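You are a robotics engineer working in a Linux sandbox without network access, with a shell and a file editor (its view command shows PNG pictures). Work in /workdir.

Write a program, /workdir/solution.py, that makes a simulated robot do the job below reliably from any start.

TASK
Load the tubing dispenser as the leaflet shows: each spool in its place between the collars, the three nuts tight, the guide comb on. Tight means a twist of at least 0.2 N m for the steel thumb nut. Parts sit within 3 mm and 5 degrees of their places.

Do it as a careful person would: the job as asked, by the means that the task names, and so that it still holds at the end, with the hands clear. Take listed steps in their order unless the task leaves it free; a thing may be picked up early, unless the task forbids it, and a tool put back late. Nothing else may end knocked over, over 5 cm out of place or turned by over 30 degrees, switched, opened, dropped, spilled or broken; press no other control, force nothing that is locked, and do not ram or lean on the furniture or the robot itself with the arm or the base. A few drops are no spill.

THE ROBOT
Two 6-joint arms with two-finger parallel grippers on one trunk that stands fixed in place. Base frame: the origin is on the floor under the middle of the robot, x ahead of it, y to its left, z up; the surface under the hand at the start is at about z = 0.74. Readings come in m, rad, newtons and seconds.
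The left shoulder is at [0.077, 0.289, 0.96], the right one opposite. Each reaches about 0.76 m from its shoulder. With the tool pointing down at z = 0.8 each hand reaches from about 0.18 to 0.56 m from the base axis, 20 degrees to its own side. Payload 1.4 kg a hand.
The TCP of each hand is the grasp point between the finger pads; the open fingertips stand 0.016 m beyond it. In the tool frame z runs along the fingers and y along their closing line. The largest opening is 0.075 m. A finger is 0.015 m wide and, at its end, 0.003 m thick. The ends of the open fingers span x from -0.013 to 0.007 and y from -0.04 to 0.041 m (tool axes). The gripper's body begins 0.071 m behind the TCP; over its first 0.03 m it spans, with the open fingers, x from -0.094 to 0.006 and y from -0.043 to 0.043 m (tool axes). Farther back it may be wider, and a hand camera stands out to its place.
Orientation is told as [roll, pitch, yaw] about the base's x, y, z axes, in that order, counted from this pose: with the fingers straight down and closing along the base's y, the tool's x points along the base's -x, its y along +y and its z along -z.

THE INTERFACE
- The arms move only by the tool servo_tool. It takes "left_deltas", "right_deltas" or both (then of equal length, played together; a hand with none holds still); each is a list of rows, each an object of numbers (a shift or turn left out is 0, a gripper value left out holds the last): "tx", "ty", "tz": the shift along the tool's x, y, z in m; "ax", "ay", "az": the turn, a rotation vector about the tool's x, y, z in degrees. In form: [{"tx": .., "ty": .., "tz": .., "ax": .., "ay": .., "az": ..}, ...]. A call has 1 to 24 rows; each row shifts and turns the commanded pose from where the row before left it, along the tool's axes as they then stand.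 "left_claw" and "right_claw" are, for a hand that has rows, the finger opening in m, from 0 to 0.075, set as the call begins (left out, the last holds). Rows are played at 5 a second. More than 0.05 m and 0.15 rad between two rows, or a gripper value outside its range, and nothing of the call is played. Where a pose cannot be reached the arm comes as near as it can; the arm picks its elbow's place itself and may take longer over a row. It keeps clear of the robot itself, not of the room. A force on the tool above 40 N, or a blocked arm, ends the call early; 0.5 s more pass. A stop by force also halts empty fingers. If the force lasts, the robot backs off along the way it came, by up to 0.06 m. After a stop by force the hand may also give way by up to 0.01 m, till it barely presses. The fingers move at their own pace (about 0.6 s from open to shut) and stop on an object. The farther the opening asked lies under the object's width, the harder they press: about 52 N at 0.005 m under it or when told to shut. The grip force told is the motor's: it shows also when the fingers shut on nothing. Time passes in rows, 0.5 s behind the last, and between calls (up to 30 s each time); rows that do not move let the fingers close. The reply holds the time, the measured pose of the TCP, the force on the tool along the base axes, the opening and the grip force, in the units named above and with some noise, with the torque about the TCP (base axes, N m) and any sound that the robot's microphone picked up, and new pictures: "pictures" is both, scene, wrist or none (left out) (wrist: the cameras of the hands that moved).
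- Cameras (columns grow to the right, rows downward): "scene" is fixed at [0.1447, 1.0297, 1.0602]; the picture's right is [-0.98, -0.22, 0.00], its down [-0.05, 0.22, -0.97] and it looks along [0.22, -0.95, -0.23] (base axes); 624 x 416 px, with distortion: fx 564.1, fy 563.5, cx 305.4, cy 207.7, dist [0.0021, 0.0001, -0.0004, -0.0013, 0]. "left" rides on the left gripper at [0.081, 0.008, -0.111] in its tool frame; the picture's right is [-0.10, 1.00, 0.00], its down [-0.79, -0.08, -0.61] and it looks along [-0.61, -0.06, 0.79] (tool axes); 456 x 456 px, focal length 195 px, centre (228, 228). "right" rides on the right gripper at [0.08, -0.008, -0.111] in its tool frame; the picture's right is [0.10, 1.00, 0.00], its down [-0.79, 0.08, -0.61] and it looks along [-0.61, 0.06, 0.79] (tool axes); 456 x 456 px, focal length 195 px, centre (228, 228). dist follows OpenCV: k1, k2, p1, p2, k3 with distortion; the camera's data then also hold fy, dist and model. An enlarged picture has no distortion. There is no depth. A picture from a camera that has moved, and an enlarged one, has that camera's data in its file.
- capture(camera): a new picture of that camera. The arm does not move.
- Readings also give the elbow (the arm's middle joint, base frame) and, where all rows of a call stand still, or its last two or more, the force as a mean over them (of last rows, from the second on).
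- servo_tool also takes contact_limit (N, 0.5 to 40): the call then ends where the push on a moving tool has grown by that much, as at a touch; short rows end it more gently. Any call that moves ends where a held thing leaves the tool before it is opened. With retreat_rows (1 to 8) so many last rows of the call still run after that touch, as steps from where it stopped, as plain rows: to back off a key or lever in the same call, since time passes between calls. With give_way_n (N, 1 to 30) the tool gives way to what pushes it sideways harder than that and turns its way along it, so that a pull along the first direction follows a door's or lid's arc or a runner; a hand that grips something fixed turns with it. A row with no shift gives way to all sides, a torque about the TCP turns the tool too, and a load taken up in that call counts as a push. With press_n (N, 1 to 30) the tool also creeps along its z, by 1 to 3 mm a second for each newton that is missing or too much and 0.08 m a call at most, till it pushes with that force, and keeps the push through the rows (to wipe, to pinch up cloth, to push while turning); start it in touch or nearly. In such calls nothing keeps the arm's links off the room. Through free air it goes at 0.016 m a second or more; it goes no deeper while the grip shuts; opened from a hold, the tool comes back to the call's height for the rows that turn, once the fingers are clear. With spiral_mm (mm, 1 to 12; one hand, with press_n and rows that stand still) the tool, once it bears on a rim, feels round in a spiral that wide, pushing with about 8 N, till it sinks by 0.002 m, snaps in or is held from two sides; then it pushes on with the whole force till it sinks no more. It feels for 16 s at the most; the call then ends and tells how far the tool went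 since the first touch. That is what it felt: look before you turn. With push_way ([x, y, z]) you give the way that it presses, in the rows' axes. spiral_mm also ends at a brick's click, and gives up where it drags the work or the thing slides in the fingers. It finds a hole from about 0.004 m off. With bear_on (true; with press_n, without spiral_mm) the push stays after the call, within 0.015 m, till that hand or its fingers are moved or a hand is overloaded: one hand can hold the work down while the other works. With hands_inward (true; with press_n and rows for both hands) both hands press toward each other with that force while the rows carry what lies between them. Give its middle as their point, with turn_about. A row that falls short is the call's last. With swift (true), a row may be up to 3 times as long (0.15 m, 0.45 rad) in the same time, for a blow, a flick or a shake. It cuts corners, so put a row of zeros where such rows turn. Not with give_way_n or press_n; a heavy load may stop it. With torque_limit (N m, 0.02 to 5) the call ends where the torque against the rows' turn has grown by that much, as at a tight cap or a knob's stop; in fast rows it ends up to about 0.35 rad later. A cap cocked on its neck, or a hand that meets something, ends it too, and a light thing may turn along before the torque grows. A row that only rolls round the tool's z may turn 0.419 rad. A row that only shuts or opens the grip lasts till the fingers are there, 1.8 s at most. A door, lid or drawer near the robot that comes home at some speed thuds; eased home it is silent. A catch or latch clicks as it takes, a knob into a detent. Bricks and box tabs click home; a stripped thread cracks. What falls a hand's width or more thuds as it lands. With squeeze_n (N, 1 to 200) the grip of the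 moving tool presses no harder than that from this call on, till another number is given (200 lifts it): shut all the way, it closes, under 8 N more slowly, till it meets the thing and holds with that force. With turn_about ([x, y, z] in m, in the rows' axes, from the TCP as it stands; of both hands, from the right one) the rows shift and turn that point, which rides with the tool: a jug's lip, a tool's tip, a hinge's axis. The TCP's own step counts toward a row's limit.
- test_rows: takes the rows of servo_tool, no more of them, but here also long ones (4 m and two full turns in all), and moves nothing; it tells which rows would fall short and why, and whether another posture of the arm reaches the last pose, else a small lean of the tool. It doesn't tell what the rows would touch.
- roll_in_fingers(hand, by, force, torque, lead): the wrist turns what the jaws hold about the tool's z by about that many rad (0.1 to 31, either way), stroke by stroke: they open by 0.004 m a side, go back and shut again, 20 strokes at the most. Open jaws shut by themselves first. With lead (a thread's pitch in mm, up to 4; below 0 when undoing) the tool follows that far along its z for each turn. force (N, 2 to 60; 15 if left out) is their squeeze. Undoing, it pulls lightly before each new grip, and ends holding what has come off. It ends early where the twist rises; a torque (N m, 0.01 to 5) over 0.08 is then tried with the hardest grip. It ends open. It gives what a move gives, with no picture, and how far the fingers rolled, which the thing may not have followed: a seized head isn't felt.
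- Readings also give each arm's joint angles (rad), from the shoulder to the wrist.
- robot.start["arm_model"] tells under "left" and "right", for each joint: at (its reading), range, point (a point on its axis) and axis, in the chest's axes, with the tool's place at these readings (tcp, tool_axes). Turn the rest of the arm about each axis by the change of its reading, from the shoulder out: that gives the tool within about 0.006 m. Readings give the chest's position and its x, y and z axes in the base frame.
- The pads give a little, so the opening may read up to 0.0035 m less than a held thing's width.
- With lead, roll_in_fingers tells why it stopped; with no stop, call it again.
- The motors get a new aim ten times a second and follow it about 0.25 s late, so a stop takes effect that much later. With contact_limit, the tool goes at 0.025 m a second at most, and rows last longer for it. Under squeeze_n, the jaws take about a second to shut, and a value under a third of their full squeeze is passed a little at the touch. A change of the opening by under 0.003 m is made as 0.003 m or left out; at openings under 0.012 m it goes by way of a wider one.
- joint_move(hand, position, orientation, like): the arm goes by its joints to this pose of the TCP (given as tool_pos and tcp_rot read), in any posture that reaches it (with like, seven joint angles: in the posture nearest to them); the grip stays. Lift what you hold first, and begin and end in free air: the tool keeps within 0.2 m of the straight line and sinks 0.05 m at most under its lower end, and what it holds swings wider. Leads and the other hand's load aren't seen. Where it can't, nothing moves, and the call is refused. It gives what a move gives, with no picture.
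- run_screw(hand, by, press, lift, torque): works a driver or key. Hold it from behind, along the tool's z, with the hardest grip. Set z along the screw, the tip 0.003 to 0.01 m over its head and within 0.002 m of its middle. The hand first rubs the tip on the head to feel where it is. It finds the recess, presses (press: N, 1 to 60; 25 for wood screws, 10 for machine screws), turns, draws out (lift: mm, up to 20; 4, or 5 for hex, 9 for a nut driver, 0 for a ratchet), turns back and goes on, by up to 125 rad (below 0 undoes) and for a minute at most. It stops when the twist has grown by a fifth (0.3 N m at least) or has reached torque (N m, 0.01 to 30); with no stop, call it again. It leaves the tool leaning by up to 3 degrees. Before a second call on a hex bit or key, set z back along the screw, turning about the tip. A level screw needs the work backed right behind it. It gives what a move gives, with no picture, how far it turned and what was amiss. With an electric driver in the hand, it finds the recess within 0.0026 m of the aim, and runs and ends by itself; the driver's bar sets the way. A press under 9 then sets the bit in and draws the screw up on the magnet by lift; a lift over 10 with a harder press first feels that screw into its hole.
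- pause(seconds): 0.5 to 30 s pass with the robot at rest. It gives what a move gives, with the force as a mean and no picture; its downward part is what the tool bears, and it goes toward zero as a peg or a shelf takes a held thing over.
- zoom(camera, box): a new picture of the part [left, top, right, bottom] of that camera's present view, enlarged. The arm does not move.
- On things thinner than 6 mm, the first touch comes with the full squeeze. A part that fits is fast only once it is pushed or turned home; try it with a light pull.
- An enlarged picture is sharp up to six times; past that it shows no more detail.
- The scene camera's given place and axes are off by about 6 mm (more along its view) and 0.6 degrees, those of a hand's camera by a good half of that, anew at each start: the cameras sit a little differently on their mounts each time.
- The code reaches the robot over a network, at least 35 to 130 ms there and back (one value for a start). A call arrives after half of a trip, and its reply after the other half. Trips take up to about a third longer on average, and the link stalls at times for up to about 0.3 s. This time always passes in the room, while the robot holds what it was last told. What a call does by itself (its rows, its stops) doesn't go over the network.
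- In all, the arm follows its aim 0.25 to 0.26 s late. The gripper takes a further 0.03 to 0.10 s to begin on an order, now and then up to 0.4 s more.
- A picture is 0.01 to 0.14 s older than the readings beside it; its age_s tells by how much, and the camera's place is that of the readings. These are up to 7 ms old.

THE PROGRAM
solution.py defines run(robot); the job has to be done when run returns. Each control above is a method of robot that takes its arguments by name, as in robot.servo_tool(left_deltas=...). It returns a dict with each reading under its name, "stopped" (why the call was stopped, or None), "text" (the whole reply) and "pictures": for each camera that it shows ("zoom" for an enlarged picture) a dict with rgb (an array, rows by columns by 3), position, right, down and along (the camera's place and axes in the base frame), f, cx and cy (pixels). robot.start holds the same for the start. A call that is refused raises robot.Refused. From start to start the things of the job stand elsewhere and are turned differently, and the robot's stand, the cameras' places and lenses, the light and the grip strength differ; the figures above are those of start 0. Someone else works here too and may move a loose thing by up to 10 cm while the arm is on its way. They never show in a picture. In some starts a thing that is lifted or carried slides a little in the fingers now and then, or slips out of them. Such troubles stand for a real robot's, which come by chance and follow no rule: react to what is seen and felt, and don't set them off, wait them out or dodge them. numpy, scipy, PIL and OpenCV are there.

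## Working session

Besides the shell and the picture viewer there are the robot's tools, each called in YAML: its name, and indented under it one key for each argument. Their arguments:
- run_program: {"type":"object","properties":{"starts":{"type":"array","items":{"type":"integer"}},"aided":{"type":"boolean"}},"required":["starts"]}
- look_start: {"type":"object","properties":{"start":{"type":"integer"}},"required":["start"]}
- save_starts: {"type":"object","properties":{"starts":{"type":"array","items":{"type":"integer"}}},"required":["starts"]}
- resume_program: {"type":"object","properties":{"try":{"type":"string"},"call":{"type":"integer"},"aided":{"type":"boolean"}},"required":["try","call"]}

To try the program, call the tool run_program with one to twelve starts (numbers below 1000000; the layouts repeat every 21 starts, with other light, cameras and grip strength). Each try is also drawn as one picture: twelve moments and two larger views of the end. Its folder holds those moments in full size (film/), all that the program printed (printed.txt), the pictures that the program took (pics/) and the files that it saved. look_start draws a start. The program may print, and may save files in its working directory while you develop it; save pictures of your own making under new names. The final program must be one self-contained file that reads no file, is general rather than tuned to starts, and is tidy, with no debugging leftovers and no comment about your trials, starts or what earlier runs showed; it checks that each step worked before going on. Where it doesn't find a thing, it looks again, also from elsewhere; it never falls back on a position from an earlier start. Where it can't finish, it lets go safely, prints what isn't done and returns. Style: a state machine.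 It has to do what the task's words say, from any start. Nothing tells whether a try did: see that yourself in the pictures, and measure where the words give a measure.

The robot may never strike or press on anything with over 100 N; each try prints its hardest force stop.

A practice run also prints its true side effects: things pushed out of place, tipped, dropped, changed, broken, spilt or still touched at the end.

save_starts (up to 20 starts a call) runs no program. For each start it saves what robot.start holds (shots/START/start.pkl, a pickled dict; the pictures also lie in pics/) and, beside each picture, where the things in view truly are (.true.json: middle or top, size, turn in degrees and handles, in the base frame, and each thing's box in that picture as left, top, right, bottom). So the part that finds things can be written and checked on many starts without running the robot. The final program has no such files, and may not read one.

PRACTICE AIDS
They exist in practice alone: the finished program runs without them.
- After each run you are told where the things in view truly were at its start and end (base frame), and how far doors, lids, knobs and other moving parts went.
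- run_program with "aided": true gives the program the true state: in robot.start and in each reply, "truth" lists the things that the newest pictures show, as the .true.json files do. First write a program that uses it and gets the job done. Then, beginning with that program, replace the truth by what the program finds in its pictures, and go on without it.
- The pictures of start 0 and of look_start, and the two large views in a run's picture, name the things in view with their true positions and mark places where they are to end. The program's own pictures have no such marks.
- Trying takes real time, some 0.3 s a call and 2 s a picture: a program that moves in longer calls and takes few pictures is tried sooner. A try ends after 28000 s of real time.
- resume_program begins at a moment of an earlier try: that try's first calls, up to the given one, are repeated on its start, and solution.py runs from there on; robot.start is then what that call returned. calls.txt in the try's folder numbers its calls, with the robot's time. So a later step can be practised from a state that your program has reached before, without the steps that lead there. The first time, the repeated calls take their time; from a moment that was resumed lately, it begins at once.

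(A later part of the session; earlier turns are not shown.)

```bash
cd /workdir; cat src/e_motion.py src/f_bench.py
```

```text
# ---------------------------------------------------------------- moving an arm

class Trouble(Exception):
    """A step went wrong; the state machine decides how to go on."""


class NoWay(Trouble):
    """The arm has not moved, for want of a clear way."""


ROW_SHIFT, ROW_TURN, CALL_ROWS = 0.048, 0.145, 24
HIGHEST_HAND = TABLE + 0.29
BIAS = np.array([0, -2, -2, -1, 0, 0.5]) / 1000
FRICTION = np.array([4.4, 4.2, 9, 10.3, 8, 6.4]) / 1000
LOAD_FRICTION = np.array([0, 1.26, 0, 0, 0, 0]) / 1000
STIFFNESS = np.array([80, 80, 80, 40, 10, 10])
GRIP_POINT = np.array([1, 0, 12]) * MM


def paces(first, last, shift, turn=0.1):
    """For each row, the part of the way from first to last that is done; it begins and ends slowly."""
    distance, angle = gap(first, last)
    count = int(np.ceil(max(distance / shift, angle / turn))) + 2
    pace = np.minimum(np.minimum(np.arange(count) + 1.0, np.arange(count, 0, -1) - 0.5) / 2.5, 1) ** 1.5
    return np.cumsum(pace) / pace.sum()


class Arm(ArmModel):
    """Moves a hand to true poses. The aim, the joint angles commanded, leads by the lag of friction and load."""

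    def __init__(self, robot, belief, name):
        super().__init__(belief, name)
        self.robot = robot
        self.read(robot.start)
        self.aim, self.command = self.q, forward(self.q, self.side)[0]
        picture = robot.start["pictures"][name]
        self.lens = picture["f"], np.array([picture["cx"], picture["cy"]]), len(picture["rgb"])
        self.fingers.settle(self.world(), [0.5 * MM] * 3 + [0.2 * DEG] * 3, self)

    def load(self):
        return next((thing for thing in self.belief.members
                     if getattr(thing, "holder", None) is self and thing is not self.fingers), None)

    def play(self, aims, opening=None, **options):
        """Takes the aim through these joint angles, in one row each unless that is too far."""
        path = [self.aim]
        for goal in np.clip(aims, LOWEST + (0, 0, 0.3, 0, 0, 0), HIGHEST):
            distance, angle = gap(forward(path[-1], self.side)[0], forward(goal, self.side)[0])
            path += list(np.linspace(path[-1], goal, int(1.05 * max(distance / ROW_SHIFT, angle / ROW_TURN)) + 2)[1:])
        if opening is not None:
            options[self.name + "_claw"] = float(np.clip(opening, 0, 0.075))
        for first in range(1, len(path), CALL_ROWS):
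            self.send(path[first:first + CALL_ROWS], options)

    def send(self, aims, options):
        """One call. The rows are rounded as the robot rounds them, so that the commanded pose stays known."""
        rows, command = [], self.command
        for aim in aims:
            step = inverse(command) @ forward(aim, self.side)[0]
            shift, turn = step[:3, 3].round(4), (rotvec(step) / DEG).round(2)
            command = command @ frame(shift, rot(turn * DEG))
            rows.append(dict(zip(("tx", "ty", "tz", "ax", "ay", "az"), [*shift.tolist(), *turn.tolist()])))
        self.read(self.robot.servo_tool(**{self.name + "_deltas": rows}, **options))
        self.aim, self.command = aims[-1], command
        if self.reply["stopped"]:
            self.aim, self.command = self.q, forward(self.q, self.side)[0]
            raise Trouble(f"the {self.name} arm was {self.reply['stopped']}")

    def grip(self, opening, **options):
        self.play([self.aim], opening, **options)

    def lags(self, q):
        """How far the aim must lead the joints to hold them here, and how much more to move them."""
        pose, points, axes = forward(q, self.side)
        weight = self.load().shape.weight if self.load() else 0.0
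        return (BIAS + weight * np.cross(axes, pose[:3, 3] - points)[:, 2] / STIFFNESS,
                FRICTION + LOAD_FRICTION * np.abs(gravity_torques(q, self.side)))

    def twist(self):
        """The torque with which the hand turns what it holds clockwise, as seen from above."""
        return self.reply[self.name + "_moment"][2]

    def follow(self, poses, wait=0, **options):
        """Takes the hand through the poses, after so many rows of waiting."""
        q, way, travel = self.q.copy(), self.way.copy(), np.zeros(6)
        bias, friction = self.lags(q)
        pull = np.clip((self.aim - q - bias) / friction, -1.3, 1.3)
        aims = [self.aim] * wait
        for pose in poses:
            step = self.solve(pose, way)[0] - q
            step *= np.abs(step) > 0.0005
            travel = np.where(step * travel < 0, 0, travel) + step
            way, q, pull = np.clip(way + step / 0.003, -1, 1), q + step, np.where(step, np.sign(step), pull)
            bias, friction = self.lags(q)
            aims.append(q + bias + pull * friction)
        self.play(aims, **options)
        REC.notes.append((REC.n(), self.name, q.copy(), self.q.copy(), self.aim.copy(), pull.copy(), travel.copy(), True, bias, friction, self.opening, REC.load(self), REC.state))
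        moved = np.abs(travel) > 0.008
        self.way[moved] = pull[moved]

    def move(self, goal, shift=0.03, **options):
        start = self.hand()
        self.follow([between(start, goal, part) for part in paces(start, goal, shift)], **options)

    def sink(self, depth, **options):
        """Lowers the aim as it is, so that each joint goes on against the same friction."""
        aimed = forward(self.aim, self.side)[0]
        self.play([backward(lifted(aimed, -depth * part), self.side)[0]
                   for part in paces(aimed, lifted(aimed, depth), 0.007)], **options)

    def land(self, goal, points, within):
        """Comes down on goal, and does so again while these points of the hand miss their places sideways."""
        allowance = np.zeros(3)
        for tolerance in (*within * 1.15 ** np.arange(7), 5 * MM):
            self.move(shifted(goal, allowance), shift=0.01)
            misses = transform(goal, points) - transform(self.hand(), points)
            REC.note("   land", misses[:, :2].ravel() / MM, "high", -misses[:, 2] / MM)
            if (np.linalg.norm(misses[:, :2], axis=1).max() < tolerance
                    and np.abs(misses[:, 2]).max() < 2 * MM + tolerance / 2):
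                return
            if np.abs(misses).max() > 0.012:
                break
            allowance = np.clip(allowance + 0.35 * misses.mean(0), -2.5 * MM, 2.5 * MM)
            self.move(lifted(goal, 0.012), shift=0.012)
        raise Trouble(f"the {self.name} hand does not get to its goal")

    def route(self, *stops):
        """Poses on a way through these stops on which the joints turn evenly."""
        poses = []
        for first, last in zip(stops, stops[1:]):
            start, end = (backward(pose, self.side)[0] for pose in (first, last))
            poses += [forward(start + part * (end - start), self.side)[0] for part in paces(first, last, 0.036)]
        return poses

    def above(self, hand):
        """The poses within reach among some that lie above this one and nearer to the shoulder."""
        inward = -arm_plane(self.bearing(hand[:3, 3]))[0]
        poses = [shifted(hand, back * inward + up * UP) for back in (0, 0.04, 0.09, 0.16) for up in (0.02, 0.06, 0.11, 0.18)]
        return [pose for pose in poses if pose[2, 3] < HIGHEST_HAND and self.solve(pose)[1] > 5 * MM]

    def look(self, points=None, margin=10):
        """A picture; given points, it is enlarged to a square round them."""
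        if points is None:
            return View(self, self.robot.capture(camera=self.name)["pictures"][self.name])
        focal, centre, size = self.lens
        local = transform(inverse(self.camera()), points)
        pixels = (centre + focal * local[:, :2] / local[:, 2:].clip(0.02)).clip(0, size)
        side = int(np.clip(np.ptp(pixels, axis=0).max() + 2 * margin, size / 6, size))
        left, top = (int(value) for value in np.clip((pixels.min(0) + pixels.max(0) - side) / 2, 0, size - side))
        return View(self, self.robot.zoom(camera=self.name, box=[left, top, left + side, top + side])["pictures"]["zoom"])

    def gaze(self, target, distance, yaw, tilt):
        """The hand's pose that puts the target this far off in the part of the picture clear of the fingers."""
        axes = hand_axes(yaw, tilt)
        sight = np.array([-0.13, 0, 0.99])
        return frame(target - axes @ (distance * sight + CAMERA_MOUNTS[self.name][:3, 3]), axes)

    def bearing(self, place):
        return np.arctan2(place[1] - self.side * SHOULDER[1], place[0] - SHOULDER[0])


# ---------------------------------------------------------------- the bench: seeing things and keeping clear of them

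ROD_SPOOLS = ("black", "red", "blue"), ("yellow", "green", "orange")
LAYERS = [("brass collar", 12, [None] * 3), ("spool", 24, ROD_SPOOLS[0]), ("spacer", 60, [None] * 3),
          ("spool", 78, ROD_SPOOLS[1]), ("white collar", 114, [None] * 3)]
STEPS = ([(kind, colour, np.array([0, y, z]) * MM) for kind, z, colours in LAYERS for colour, y in zip(colours, RODS)]
         + [("bar", None, np.array([0, 0, ROD_SHOULDER]) * MM)]
         + [("nut", None, np.array([0, y, ROD_SHOULDER + 12]) * MM) for y in RODS]
         + [("comb", None, np.array([PIN_X, 0, PLATE_TOP]) * MM)])
LOOKOUTS = [(0.36, 0.12, -20, 10), (0.47, 0.06, -30, 22), (0.56, 0.32, 0, 24), (0.27, 0.32, 0, 5),
            (0.26, 0.08, -40, 0), (0.4, 0.33, 3, 12), (0.6, 0.12, -20, 32), (0.64, 0.32, 0, 34)]
PARKING = 3
GOOD_SCORE, LINK_RADIUS, ARMS_APART = 0.42, 0.04, 0.11


class Bench:
    """Both arms and all things."""

    def __init__(self, robot):
        self.belief = Belief()
        self.arms = [Arm(robot, self.belief, name) for name in ("right", "left")]
        self.base = Thing(self.belief, "base", BASE)
        self.parts = [Thing(self.belief, kind, SHAPES[kind]) for kind, _, _ in STEPS]
        self.platform = Thing(self.belief, "platform", PLATFORM)
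        self.bare = np.zeros(cells(TABLE_CELL).shape[:2], bool)
        for arm in self.arms:
            View(arm, robot.start["pictures"][arm.name]).fit([arm.fingers], [], [arm.fingers])

    def known(self):
        return [thing for thing in (self.base, *self.parts) if thing.known and (thing.holder is not self.base or self.base.known)]

    def missing(self):
        return [thing for thing in (self.base, *self.parts) if not thing.known]

    def obstacles(self):
        return [self.platform, *self.known()]

    def observe(self, view, *sought):
        """Corrects the belief by a view; gives the score and the number of samples of each thing in it."""
        return dict.fromkeys(sought, (0.0, 0)) | self.fit(view, [thing for thing in self.known() if view.frames(thing.skin())], sought)

    def fit(self, view, things, sought):
        """Fits things to a view, and reads the colour of the spools that show well."""
        scores = view.fit(things, self.obstacles(), sought)
        for thing, (score, count) in scores.items():
            if thing.kind == "spool" and score > GOOD_SCORE and count > 25:
                thing.colour = tubing_colour(view, thing, self.obstacles()) or thing.colour
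        return scores

    def confirm(self, arm, thing, around=0.0, also=(), least=GOOD_SCORE):
        """Whether an enlarged picture of a thing, and of further points, shows it or what it bears where it should be."""
        points = np.vstack([thing.skin(), *also])
        view = arm.look(np.vstack([points + around * offset for offset in (*np.eye(3)[:2], *-np.eye(3)[:2])]))
        group = [thing] + [part for part in self.known() if part.holder is thing]
        found = self.observe(view, *group)
        scores, counts = np.array([found[each] for each in group]).T
        return (scores[0] > least and counts[0] > 15) or (scores @ counts > least * counts.sum() and counts.sum() > 100)

    def discover(self, view):
        """Drops the loose parts that a view doesn't bear out, and takes up the missing things that it shows."""
        for thing, (score, count) in self.observe(view, *self.known()[:1]).items():
            if thing in self.parts and thing.holder is None and count > 60 and score < 0.2:
                thing.known = False
        found = [(merit + (kind == "base"), kind, pose) for kind in {thing.kind for thing in self.missing()}
                 for merit, pose in (round_candidates if SHAPES[kind].round else long_candidates)(view, kind)]
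        for merit, kind, pose in sorted(found, key=lambda each: -each[0]):
            shape = SHAPES[kind]
            if shape.round:
                on_plate = along_sight(view, pose, TABLE + PLATE_TOP * MM)
                pose = (on_plate if self.base.known and self.base.distance(on_plate[None, :3, 3]) < 2 * MM
                        else along_sight(view, pose, floor_under(view, pose, shape)))
            core = transform(lifted(pose, 0.2 * shape.height), 0.6 * shape.skin)
            thing = next((thing for thing in self.missing() if thing.kind == kind), None)
            if thing is not None and merit > 0.45 and all(other.distance(core) > 0 for other in self.known()):
                thing.settle(pose, RESTING * (3, 3, 1, 1, 1, 1))
                thing.colour = None
                score, count = self.fit(view, [thing], [thing])[thing]
                thing.known = (score > GOOD_SCORE and count > (25 if shape.round else 100)
                               and (kind != "bar" or bar_holes_show(view, thing.world())))

    def go_to(self, arm, hand):
        """Whether there was a way for the hand to this pose."""
        try:
            self.park(self.other(arm))
            self.travel(arm, hand)
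        except NoWay:
            return False
        return True

    def map_table(self, part):
        """Finds out afresh where the table is bare, but for this part."""
        places = cells(TABLE_CELL)
        local = transform(inverse(part.world()), np.dstack([places, np.full(places.shape[:2], TABLE + 5 * MM)]))
        seen = np.min([solid.distance(local.reshape(-1, 3)) for solid in part.shape.solids], axis=0) < 0.016
        for arm, number in itertools.product(self.arms, (4, 0, 7, 5)):
            if self.go_to(arm, self.lookout(arm, number)):
                view = arm.look()
                self.discover(view)
                seen |= bare_table(view).ravel()
        self.bare = cv2.erode(seen.reshape(places.shape[:2]).astype(np.uint8), np.ones((5, 5))) > 0

    def is_bare(self, points):
        index = np.round((points[:, :2] - AREA[0]) / TABLE_CELL).astype(int)
        return (index >= 0).all() and (index < self.bare.shape).all() and self.bare[tuple(index.T)].all()

    def lookout(self, arm, number):
        x, y, yaw, tilt = LOOKOUTS[number]
        return arm.gaze(np.array([x, arm.side * y, TABLE]), 0.35, arm.side * yaw * DEG, tilt * DEG)

    def outlooks(self, arm, place):
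        """Poses of a hand from which it sees this place from different sides."""
        poses = []
        for turn in (0, -0.5, 0.5):
            options = [arm.gaze(place, distance, arm.bearing(place) + turn, tilt * DEG)
                       for distance in (0.22, 0.28, 0.34) for tilt in (12, 24, 36, 48)]
            poses += [hand for hand in options if arm.solve(hand)[1] > 0.01 and abs(hand[1, 3]) < max(SHOULDER[1], abs(place[1]))
                      and self.clearance(arm, hand, arm.opening) > 0.025][:1]
        return poses

    def other(self, arm):
        return self.arms[arm is self.arms[0]]

    def park(self, arm):
        if gap(arm.hand(), self.lookout(arm, PARKING))[0] > 0.03:
            self.travel(arm, self.lookout(arm, PARKING))

    def room(self, points, ignored=(), most=0.03):
        """How far these points stay from everything."""
        for thing in self.obstacles():
            if thing not in ignored and thing.holder not in self.arms:
                near = points[np.linalg.norm(points[:, :2] - thing.place()[:2], axis=1) < thing.shape.reach + most]
                most = min(most, thing.distance(near)) if len(near) else most
        return most

    def clearance(self, arm, hand, opening, load=None, ignored=()):
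        """How far the arm stays from everything, with the points load that it carries."""
        body = transform(hand, BODY_SKIN)
        points = np.vstack([body, transform(hand, finger_skin(opening))] + ([] if load is None else [load]))
        return min(body[:, 2].min() - TRAY_RIM, self.room(points, ignored), self.elbow_room(arm, hand),
                   self.room(skeleton(hand, arm.side), [*ignored, self.platform], 0.03 + LINK_RADIUS) - LINK_RADIUS)

    def elbow_room(self, arm, hand):
        """How far the arm stays from the other one when that is parked."""
        own, other = (np.vstack([skeleton(pose, side), transform(pose, HAND_CORE)])
                      for pose, side in ((hand, arm.side), (self.lookout(self.other(arm), PARKING), -arm.side)))
        return np.linalg.norm(own[:, None] - other, axis=2).min() - ARMS_APART

    def travel(self, arm, goal):
        """Takes the hand and its load to goal by the shortest way that is clear, over two stops at the most."""
        start, part = arm.hand(), arm.load()
        load = part and transform(inverse(start), part.skin())

        def room(hand):
            return self.clearance(arm, hand, arm.opening, part and transform(hand, load))

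        @functools.cache
        def is_clear(first, last, margin):
            poses = arm.route(stops[first], stops[last])
            poses += [between(before, after, 0.5) for before, after in zip([stops[first], *poses], poses)]
            return all(room(hand) > min(margin, *(free - 2 * MM + 0.25 * gap(hand, end)[0] for end, free in ends))
                       and hand[2, 3] > min(start[2, 3], goal[2, 3]) - 0.015 for hand in poses)

        ends = [(start, room(start)), (goal, room(goal))]
        stops = [start, goal] + [stop for hand in (start, between(start, goal, 0.5), goal) for stop in arm.above(hand)]
        apart = [[np.dot(gap(first, last), (1, 0.1)) + 0.03 for last in stops] for first in stops]
        for margin in (0.018, 0.006):
            free = [number for number in range(2, len(stops)) if room(stops[number]) > margin]
            ways = [(0, *via, 1) for count in range(3) for via in itertools.permutations(free, count)]
            for way in sorted(ways, key=lambda way: sum(apart[first][last] for first, last in zip(way, way[1:]))):
                if all(is_clear(first, last, margin) for first, last in sorted(zip(way, way[1:]), key=min)):
                    REC.note("   way", way, margin)
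                    return arm.follow(arm.route(*(stops[number] for number in way)))
        raise NoWay(f"the {arm.name} arm has no clear way")
```

```bash
cd /workdir; cat src/g_plan.py
```

```text
# ---------------------------------------------------------------- choosing arm and grasp

HOVER, LEAST_SPARE, LEAST_ROOM = 0.03, 4 * MM, 1.8 * MM
FAIR_MERIT, RELAY_COST = 0.35, 0.5
SWEEP_STEP, WIDEST_SWEEP = 10 * DEG, 120 * DEG
FINGER_CORNER = np.array([5.9, 0, 15.9]) * MM


class Grasp:
    """A hand's pose in the frame of a part, the part's width between the pads, and a rating."""

    def __init__(self, hand, width, merit=0.0):
        self.hand, self.width, self.merit = hand, width, merit
        self.opening = min(width + 0.02, 0.075) if width else 0.0


def pinch(width, floor, tilt, yaw=0.0, along=0.0):
    """The grasp whose lowest corner is floor mm over the part's underside; the angles are in degrees."""
    axes, sin = hand_axes(yaw * DEG, tilt * DEG), np.sin(tilt * DEG)
    point = np.array([0, along, floor + 4 * np.cos(tilt * DEG) + max(5 * sin, -9 * sin)]) * MM
    return Grasp(frame(point - axes @ GRIP_POINT, axes), width * MM, -0.006 * abs(tilt - 25) - 0.004 * abs(along))


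GRASPS = {"bar": [pinch(26, 3.5, tilt, 90, along) for tilt in range(0, 60, 8) for along in (0, -30, 30, -58, -85)],
          "comb": [pinch(32, 16, tilt) for tilt in range(-30, 60, 5)],
          "nut": [pinch(25, 5, tilt) for tilt in range(0, 62, 5)]}
GRASPS |= {kind: [pinch(SHAPES[kind].width / MM, floor, tilt) for tilt in range(10, 62, 5)]
           for kind, floor in (("brass collar", 4), ("spacer", 6), ("white collar", 4), ("spool", 8))}


def spun(pose, angle):
    return pose @ standing(0, 0, 0, angle)


def towed(pose, hole, shift):
    """The pose of the bar after the hole at this distance from its middle has been drawn by a small shift."""
    front, back = transform(pose, [(0, hole, 0), (0, -0.8 * hole, 0)])
    return shifted(turned(pose, UP * np.cross(front - back, shift)[2] / (1.8 * hole) ** 2, front), shift)


class Station:
    """A way for an arm to hold a part at a place: how the part is turned there, how far short of the place
    the hand must stop, and how far it can turn a nut in one stroke."""

    def __init__(self, merit, arm, grasp, place, pose, short=0.0, sweep=0.0):
        self.merit, self.arm, self.grasp, self.short, self.sweep = merit, arm, grasp, short, sweep
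        self.place, self.pose, self.turn = place, pose, inverse(place) @ pose


class Plan:
    """An arm takes a part from one station to another. Its aim is to seat the part, to set it aside or to tow it."""

    def __init__(self, part, source, goal, aim="seat"):
        self.part, self.source, self.goal, self.aim = part, source, goal, aim
        self.arm, self.grasp = source.arm, source.grasp
        self.merit = min(source.merit, goal.merit) + 0.2 * max(source.merit, goal.merit)


def best(options):
    return max(filter(None, options), key=lambda option: option.merit, default=None)


class Planner:
    def __init__(self, bench):
        self.bench, self.failed = bench, []

    def entry(self, pose):
        """How far above this pose a part meets the tips of the rods or pins; 0 away from them."""
        x, y, z = transform(inverse(self.bench.base.world()), pose[:3, 3]) / MM
        if abs(x) < 10 and min(abs(y - rod) for rod in RODS) < 10:
            return (ROD_TOP - z) * MM
        return (PIN_TOP - z) * MM if abs(x - PIN_X) < 5 and abs(y) < 5 else 0.0

    def rise(self, pose):
        """How far a part must be lifted from this pose to be free."""
        return max(self.entry(pose) + 0.014, 0.02) if self.entry(pose) else HOVER

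    def shortfall(self, arm, part, pose, grasp):
        """How far above this pose the hand must stop to stay clear; None if the part can't be let go there."""
        hand, lowest = pose @ grasp.hand, None
        for height in np.linspace(self.rise(pose), 0, int(self.rise(pose) / 0.01) + 2):
            if self.bench.clearance(arm, lifted(hand, height), grasp.opening, ignored=[part]) < LEAST_ROOM:
                break
            lowest = height
        return lowest if lowest is not None and lowest <= max(self.entry(pose) - 0.04, 0) else None

    def ease(self, arm, pose, grasp):
        """A rating of the arm's posture over and at this pose of a part, or None if that is out of reach."""
        hands = pose @ grasp.hand, lifted(pose @ grasp.hand, self.rise(pose))
        (q, low), (_, high) = map(arm.solve, hands)
        if min(low, high) < LEAST_SPARE or (arm.side * pose[1, 3] < -0.1 and self.bench.elbow_room(arm, hands[1]) < 0.025):
            return None
        failures = sum(plan.arm is arm and gap(plan.grasp.hand, grasp.hand)[1] < 12 * DEG for plan in self.failed)
        return (min(low, high, 0.03) / 0.03 - 0.2 * abs(q[5]) - 0.2 * abs(q[4] - np.pi / 2)
                + grasp.merit - 0.25 * failures)

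    def station(self, arm, part, pose, grasp):
        """The best way to hold a part that stands like this with this grasp, or None."""
        if part.kind == "nut" and self.entry(pose):
            return self.sweep(arm, part, pose, grasp)
        facing = arm.bearing(pose[:3, 3]) - yaw_of(pose)
        alike = [spun(pose, turn) for turn in (facing + np.arange(-50, 51, 10) * DEG if part.shape.round else (0, np.pi))]
        if part.kind == "bar" and self.entry(pose):
            alike = [each @ frame(axes=rot((0, roll * DEG, 0))) for each in alike for roll in range(-12, 13, 3)]
        rated = [(merit - 8 * lean_of(each), each) for each in alike
                 for merit in [self.ease(arm, each, grasp)] if merit is not None]
        for merit, each in sorted(rated, key=lambda pair: -pair[0]):
            short = self.shortfall(arm, part, each, grasp)
            if short is not None:
                short = self.entry(pose) - 0.01 if lean_of(each) > 7 * DEG else short
                return Station(merit - 4 * short, arm, grasp, pose, each, short)
        return None

    def sweep(self, arm, part, place, grasp):
        """The station from which the hand can turn a nut farthest clockwise in one stroke, or None."""
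        pose = spun(place, arm.bearing(place[:3, 3]) - yaw_of(place))

        def works(angle):
            return (self.ease(arm, spun(pose, angle), grasp) is not None
                    and self.bench.clearance(arm, spun(pose, angle) @ grasp.hand, grasp.opening, ignored=[part]) > LEAST_ROOM)

        ends = [0.0, 0.0]
        for end, step in enumerate((SWEEP_STEP, -SWEEP_STEP)):
            while abs(ends[end]) < WIDEST_SWEEP / 2 - DEG and works(ends[end] + step):
                ends[end] += step
        sweep = ends[0] - ends[1]
        if sweep < 25 * DEG or not works(0):
            return None
        merit = sweep / WIDEST_SWEEP + 0.3 * self.ease(arm, pose, grasp)
        return Station(merit, arm, grasp, place, spun(pose, ends[0]), sweep=sweep)

    def stations(self, part, pose, like=None):
        """All ways to hold a part at this pose, or those with the arm and grasp of one of the stations like."""
        holds = ([(arm, grasp) for arm in self.bench.arms for grasp in GRASPS[part.kind]] if like is None
                 else [(station.arm, station.grasp) for station in like])
        return [station for arm, grasp in holds for station in [self.station(arm, part, pose, grasp)] if station]

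    def direct(self, part, goals):
        """The best plan that takes a part to one of the stations goals in one grasp, or None."""
        return best(Plan(part, source, goal) for goal in goals for source in self.stations(part, part.world(), [goal]))

    def spots(self, part):
        """Poses on the bare table at which a part can be set down, those near the robot's middle first."""
        outline = np.vstack([part.shape.skin, circle(part.shape.width / 2 + 0.016, 0)[:, :3]])
        places = [(x, y) for x in np.arange(0.24, 0.6, 0.02) for y in np.arange(-0.3, 0.41, 0.02)]
        poses = [standing(x, y, TABLE, yaw) for x, y in sorted(places, key=lambda at: np.hypot(at[0] - 0.34, at[1] / 2))
                 for yaw in ([0] if part.shape.round else np.arange(-90, 90, 10) * DEG)]
        return [pose for pose in poses if self.bench.is_bare(transform(pose, outline))
                and self.bench.room(transform(pose, outline), [part]) > 0.008]

    def relay(self, part, goals):
        """A plan that sets a part down where another grasp can take it on to one of the stations goals, or None."""
        sources = self.stations(part, part.world())
        plans, spots = [], self.spots(part) if sources else []
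        for spot in spots[::len(spots) // 150 + 1]:
            onward = best(Plan(part, source, goal) for goal in goals for source in self.stations(part, spot, [goal]))
            plan = onward and best(Plan(part, source, goal, "aside")
                                   for source in sources for goal in self.stations(part, spot, [source]))
            if plan:
                plan.merit = min(plan.merit, onward.merit) + 0.2 * max(plan.merit, onward.merit) - RELAY_COST
                plans.append(plan)
            if len(plans) > 12:
                break
        return best(plans)

    def hook(self, bar, hole, shift):
        """The best station for a shut hand to set its corner in this hole of the bar and draw it by shift, or None."""
        pose, hooks = bar.world(), []
        for arm, turn, tilt in itertools.product(self.bench.arms, range(-45, 46, 15), range(25, 50, 6)):
            axes = hand_axes(arm.bearing(transform(pose, (0, hole, 0))) + turn * DEG - yaw_of(pose), tilt * DEG)
            grasp = Grasp(frame((0, hole, BAR.height + 2 * MM) - axes @ FINGER_CORNER, axes), 0.0)
            merit = self.ease(arm, pose, grasp)
            if merit is not None:
                hooks.append(Station(merit, arm, grasp, pose, pose))
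        for hook in sorted(hooks, key=lambda hook: -hook.merit):
            hands = [shifted(pose @ hook.grasp.hand, part * shift + height * UP)
                     for part in np.linspace(0, 1, 5) for height in (-4 * MM, HOVER)]
            if all(hook.arm.solve(hand)[1] > LEAST_SPARE
                   and self.bench.clearance(hook.arm, hand, 0.0, ignored=[bar]) > 4 * MM for hand in hands):
                return hook
        return None

    def tow(self, bar):
        """A plan that draws the bar along the table to where a hand can take it, or None."""
        tows = []
        for hole, heading in itertools.product((RODS[0] * MM, RODS[-1] * MM), np.arange(105, 256, 15) * DEG):
            pose, step = bar.world(), 0.015 * arm_plane(heading)[0]
            for steps in range(1, 10):
                pose = towed(pose, hole, step)
                skin = transform(pose, BAR.skin)
                if not self.bench.is_bare(skin) or self.bench.room(skin, [bar]) < 8 * MM:
                    break
                onward = best(self.stations(bar, pose))
                tows.append(((onward.merit if onward else -2 - 5 * pose[0, 3]) - 0.03 * steps, hole, steps * step, pose))
        for merit, hole, shift, pose in sorted(tows, key=lambda each: -each[0]):
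            hook = self.hook(bar, hole, shift) if length(shift) > 0.02 else None
            if hook:
                return Plan(bar, hook, Station(merit, hook.arm, hook.grasp, pose, pose), "tow")
        return None
```

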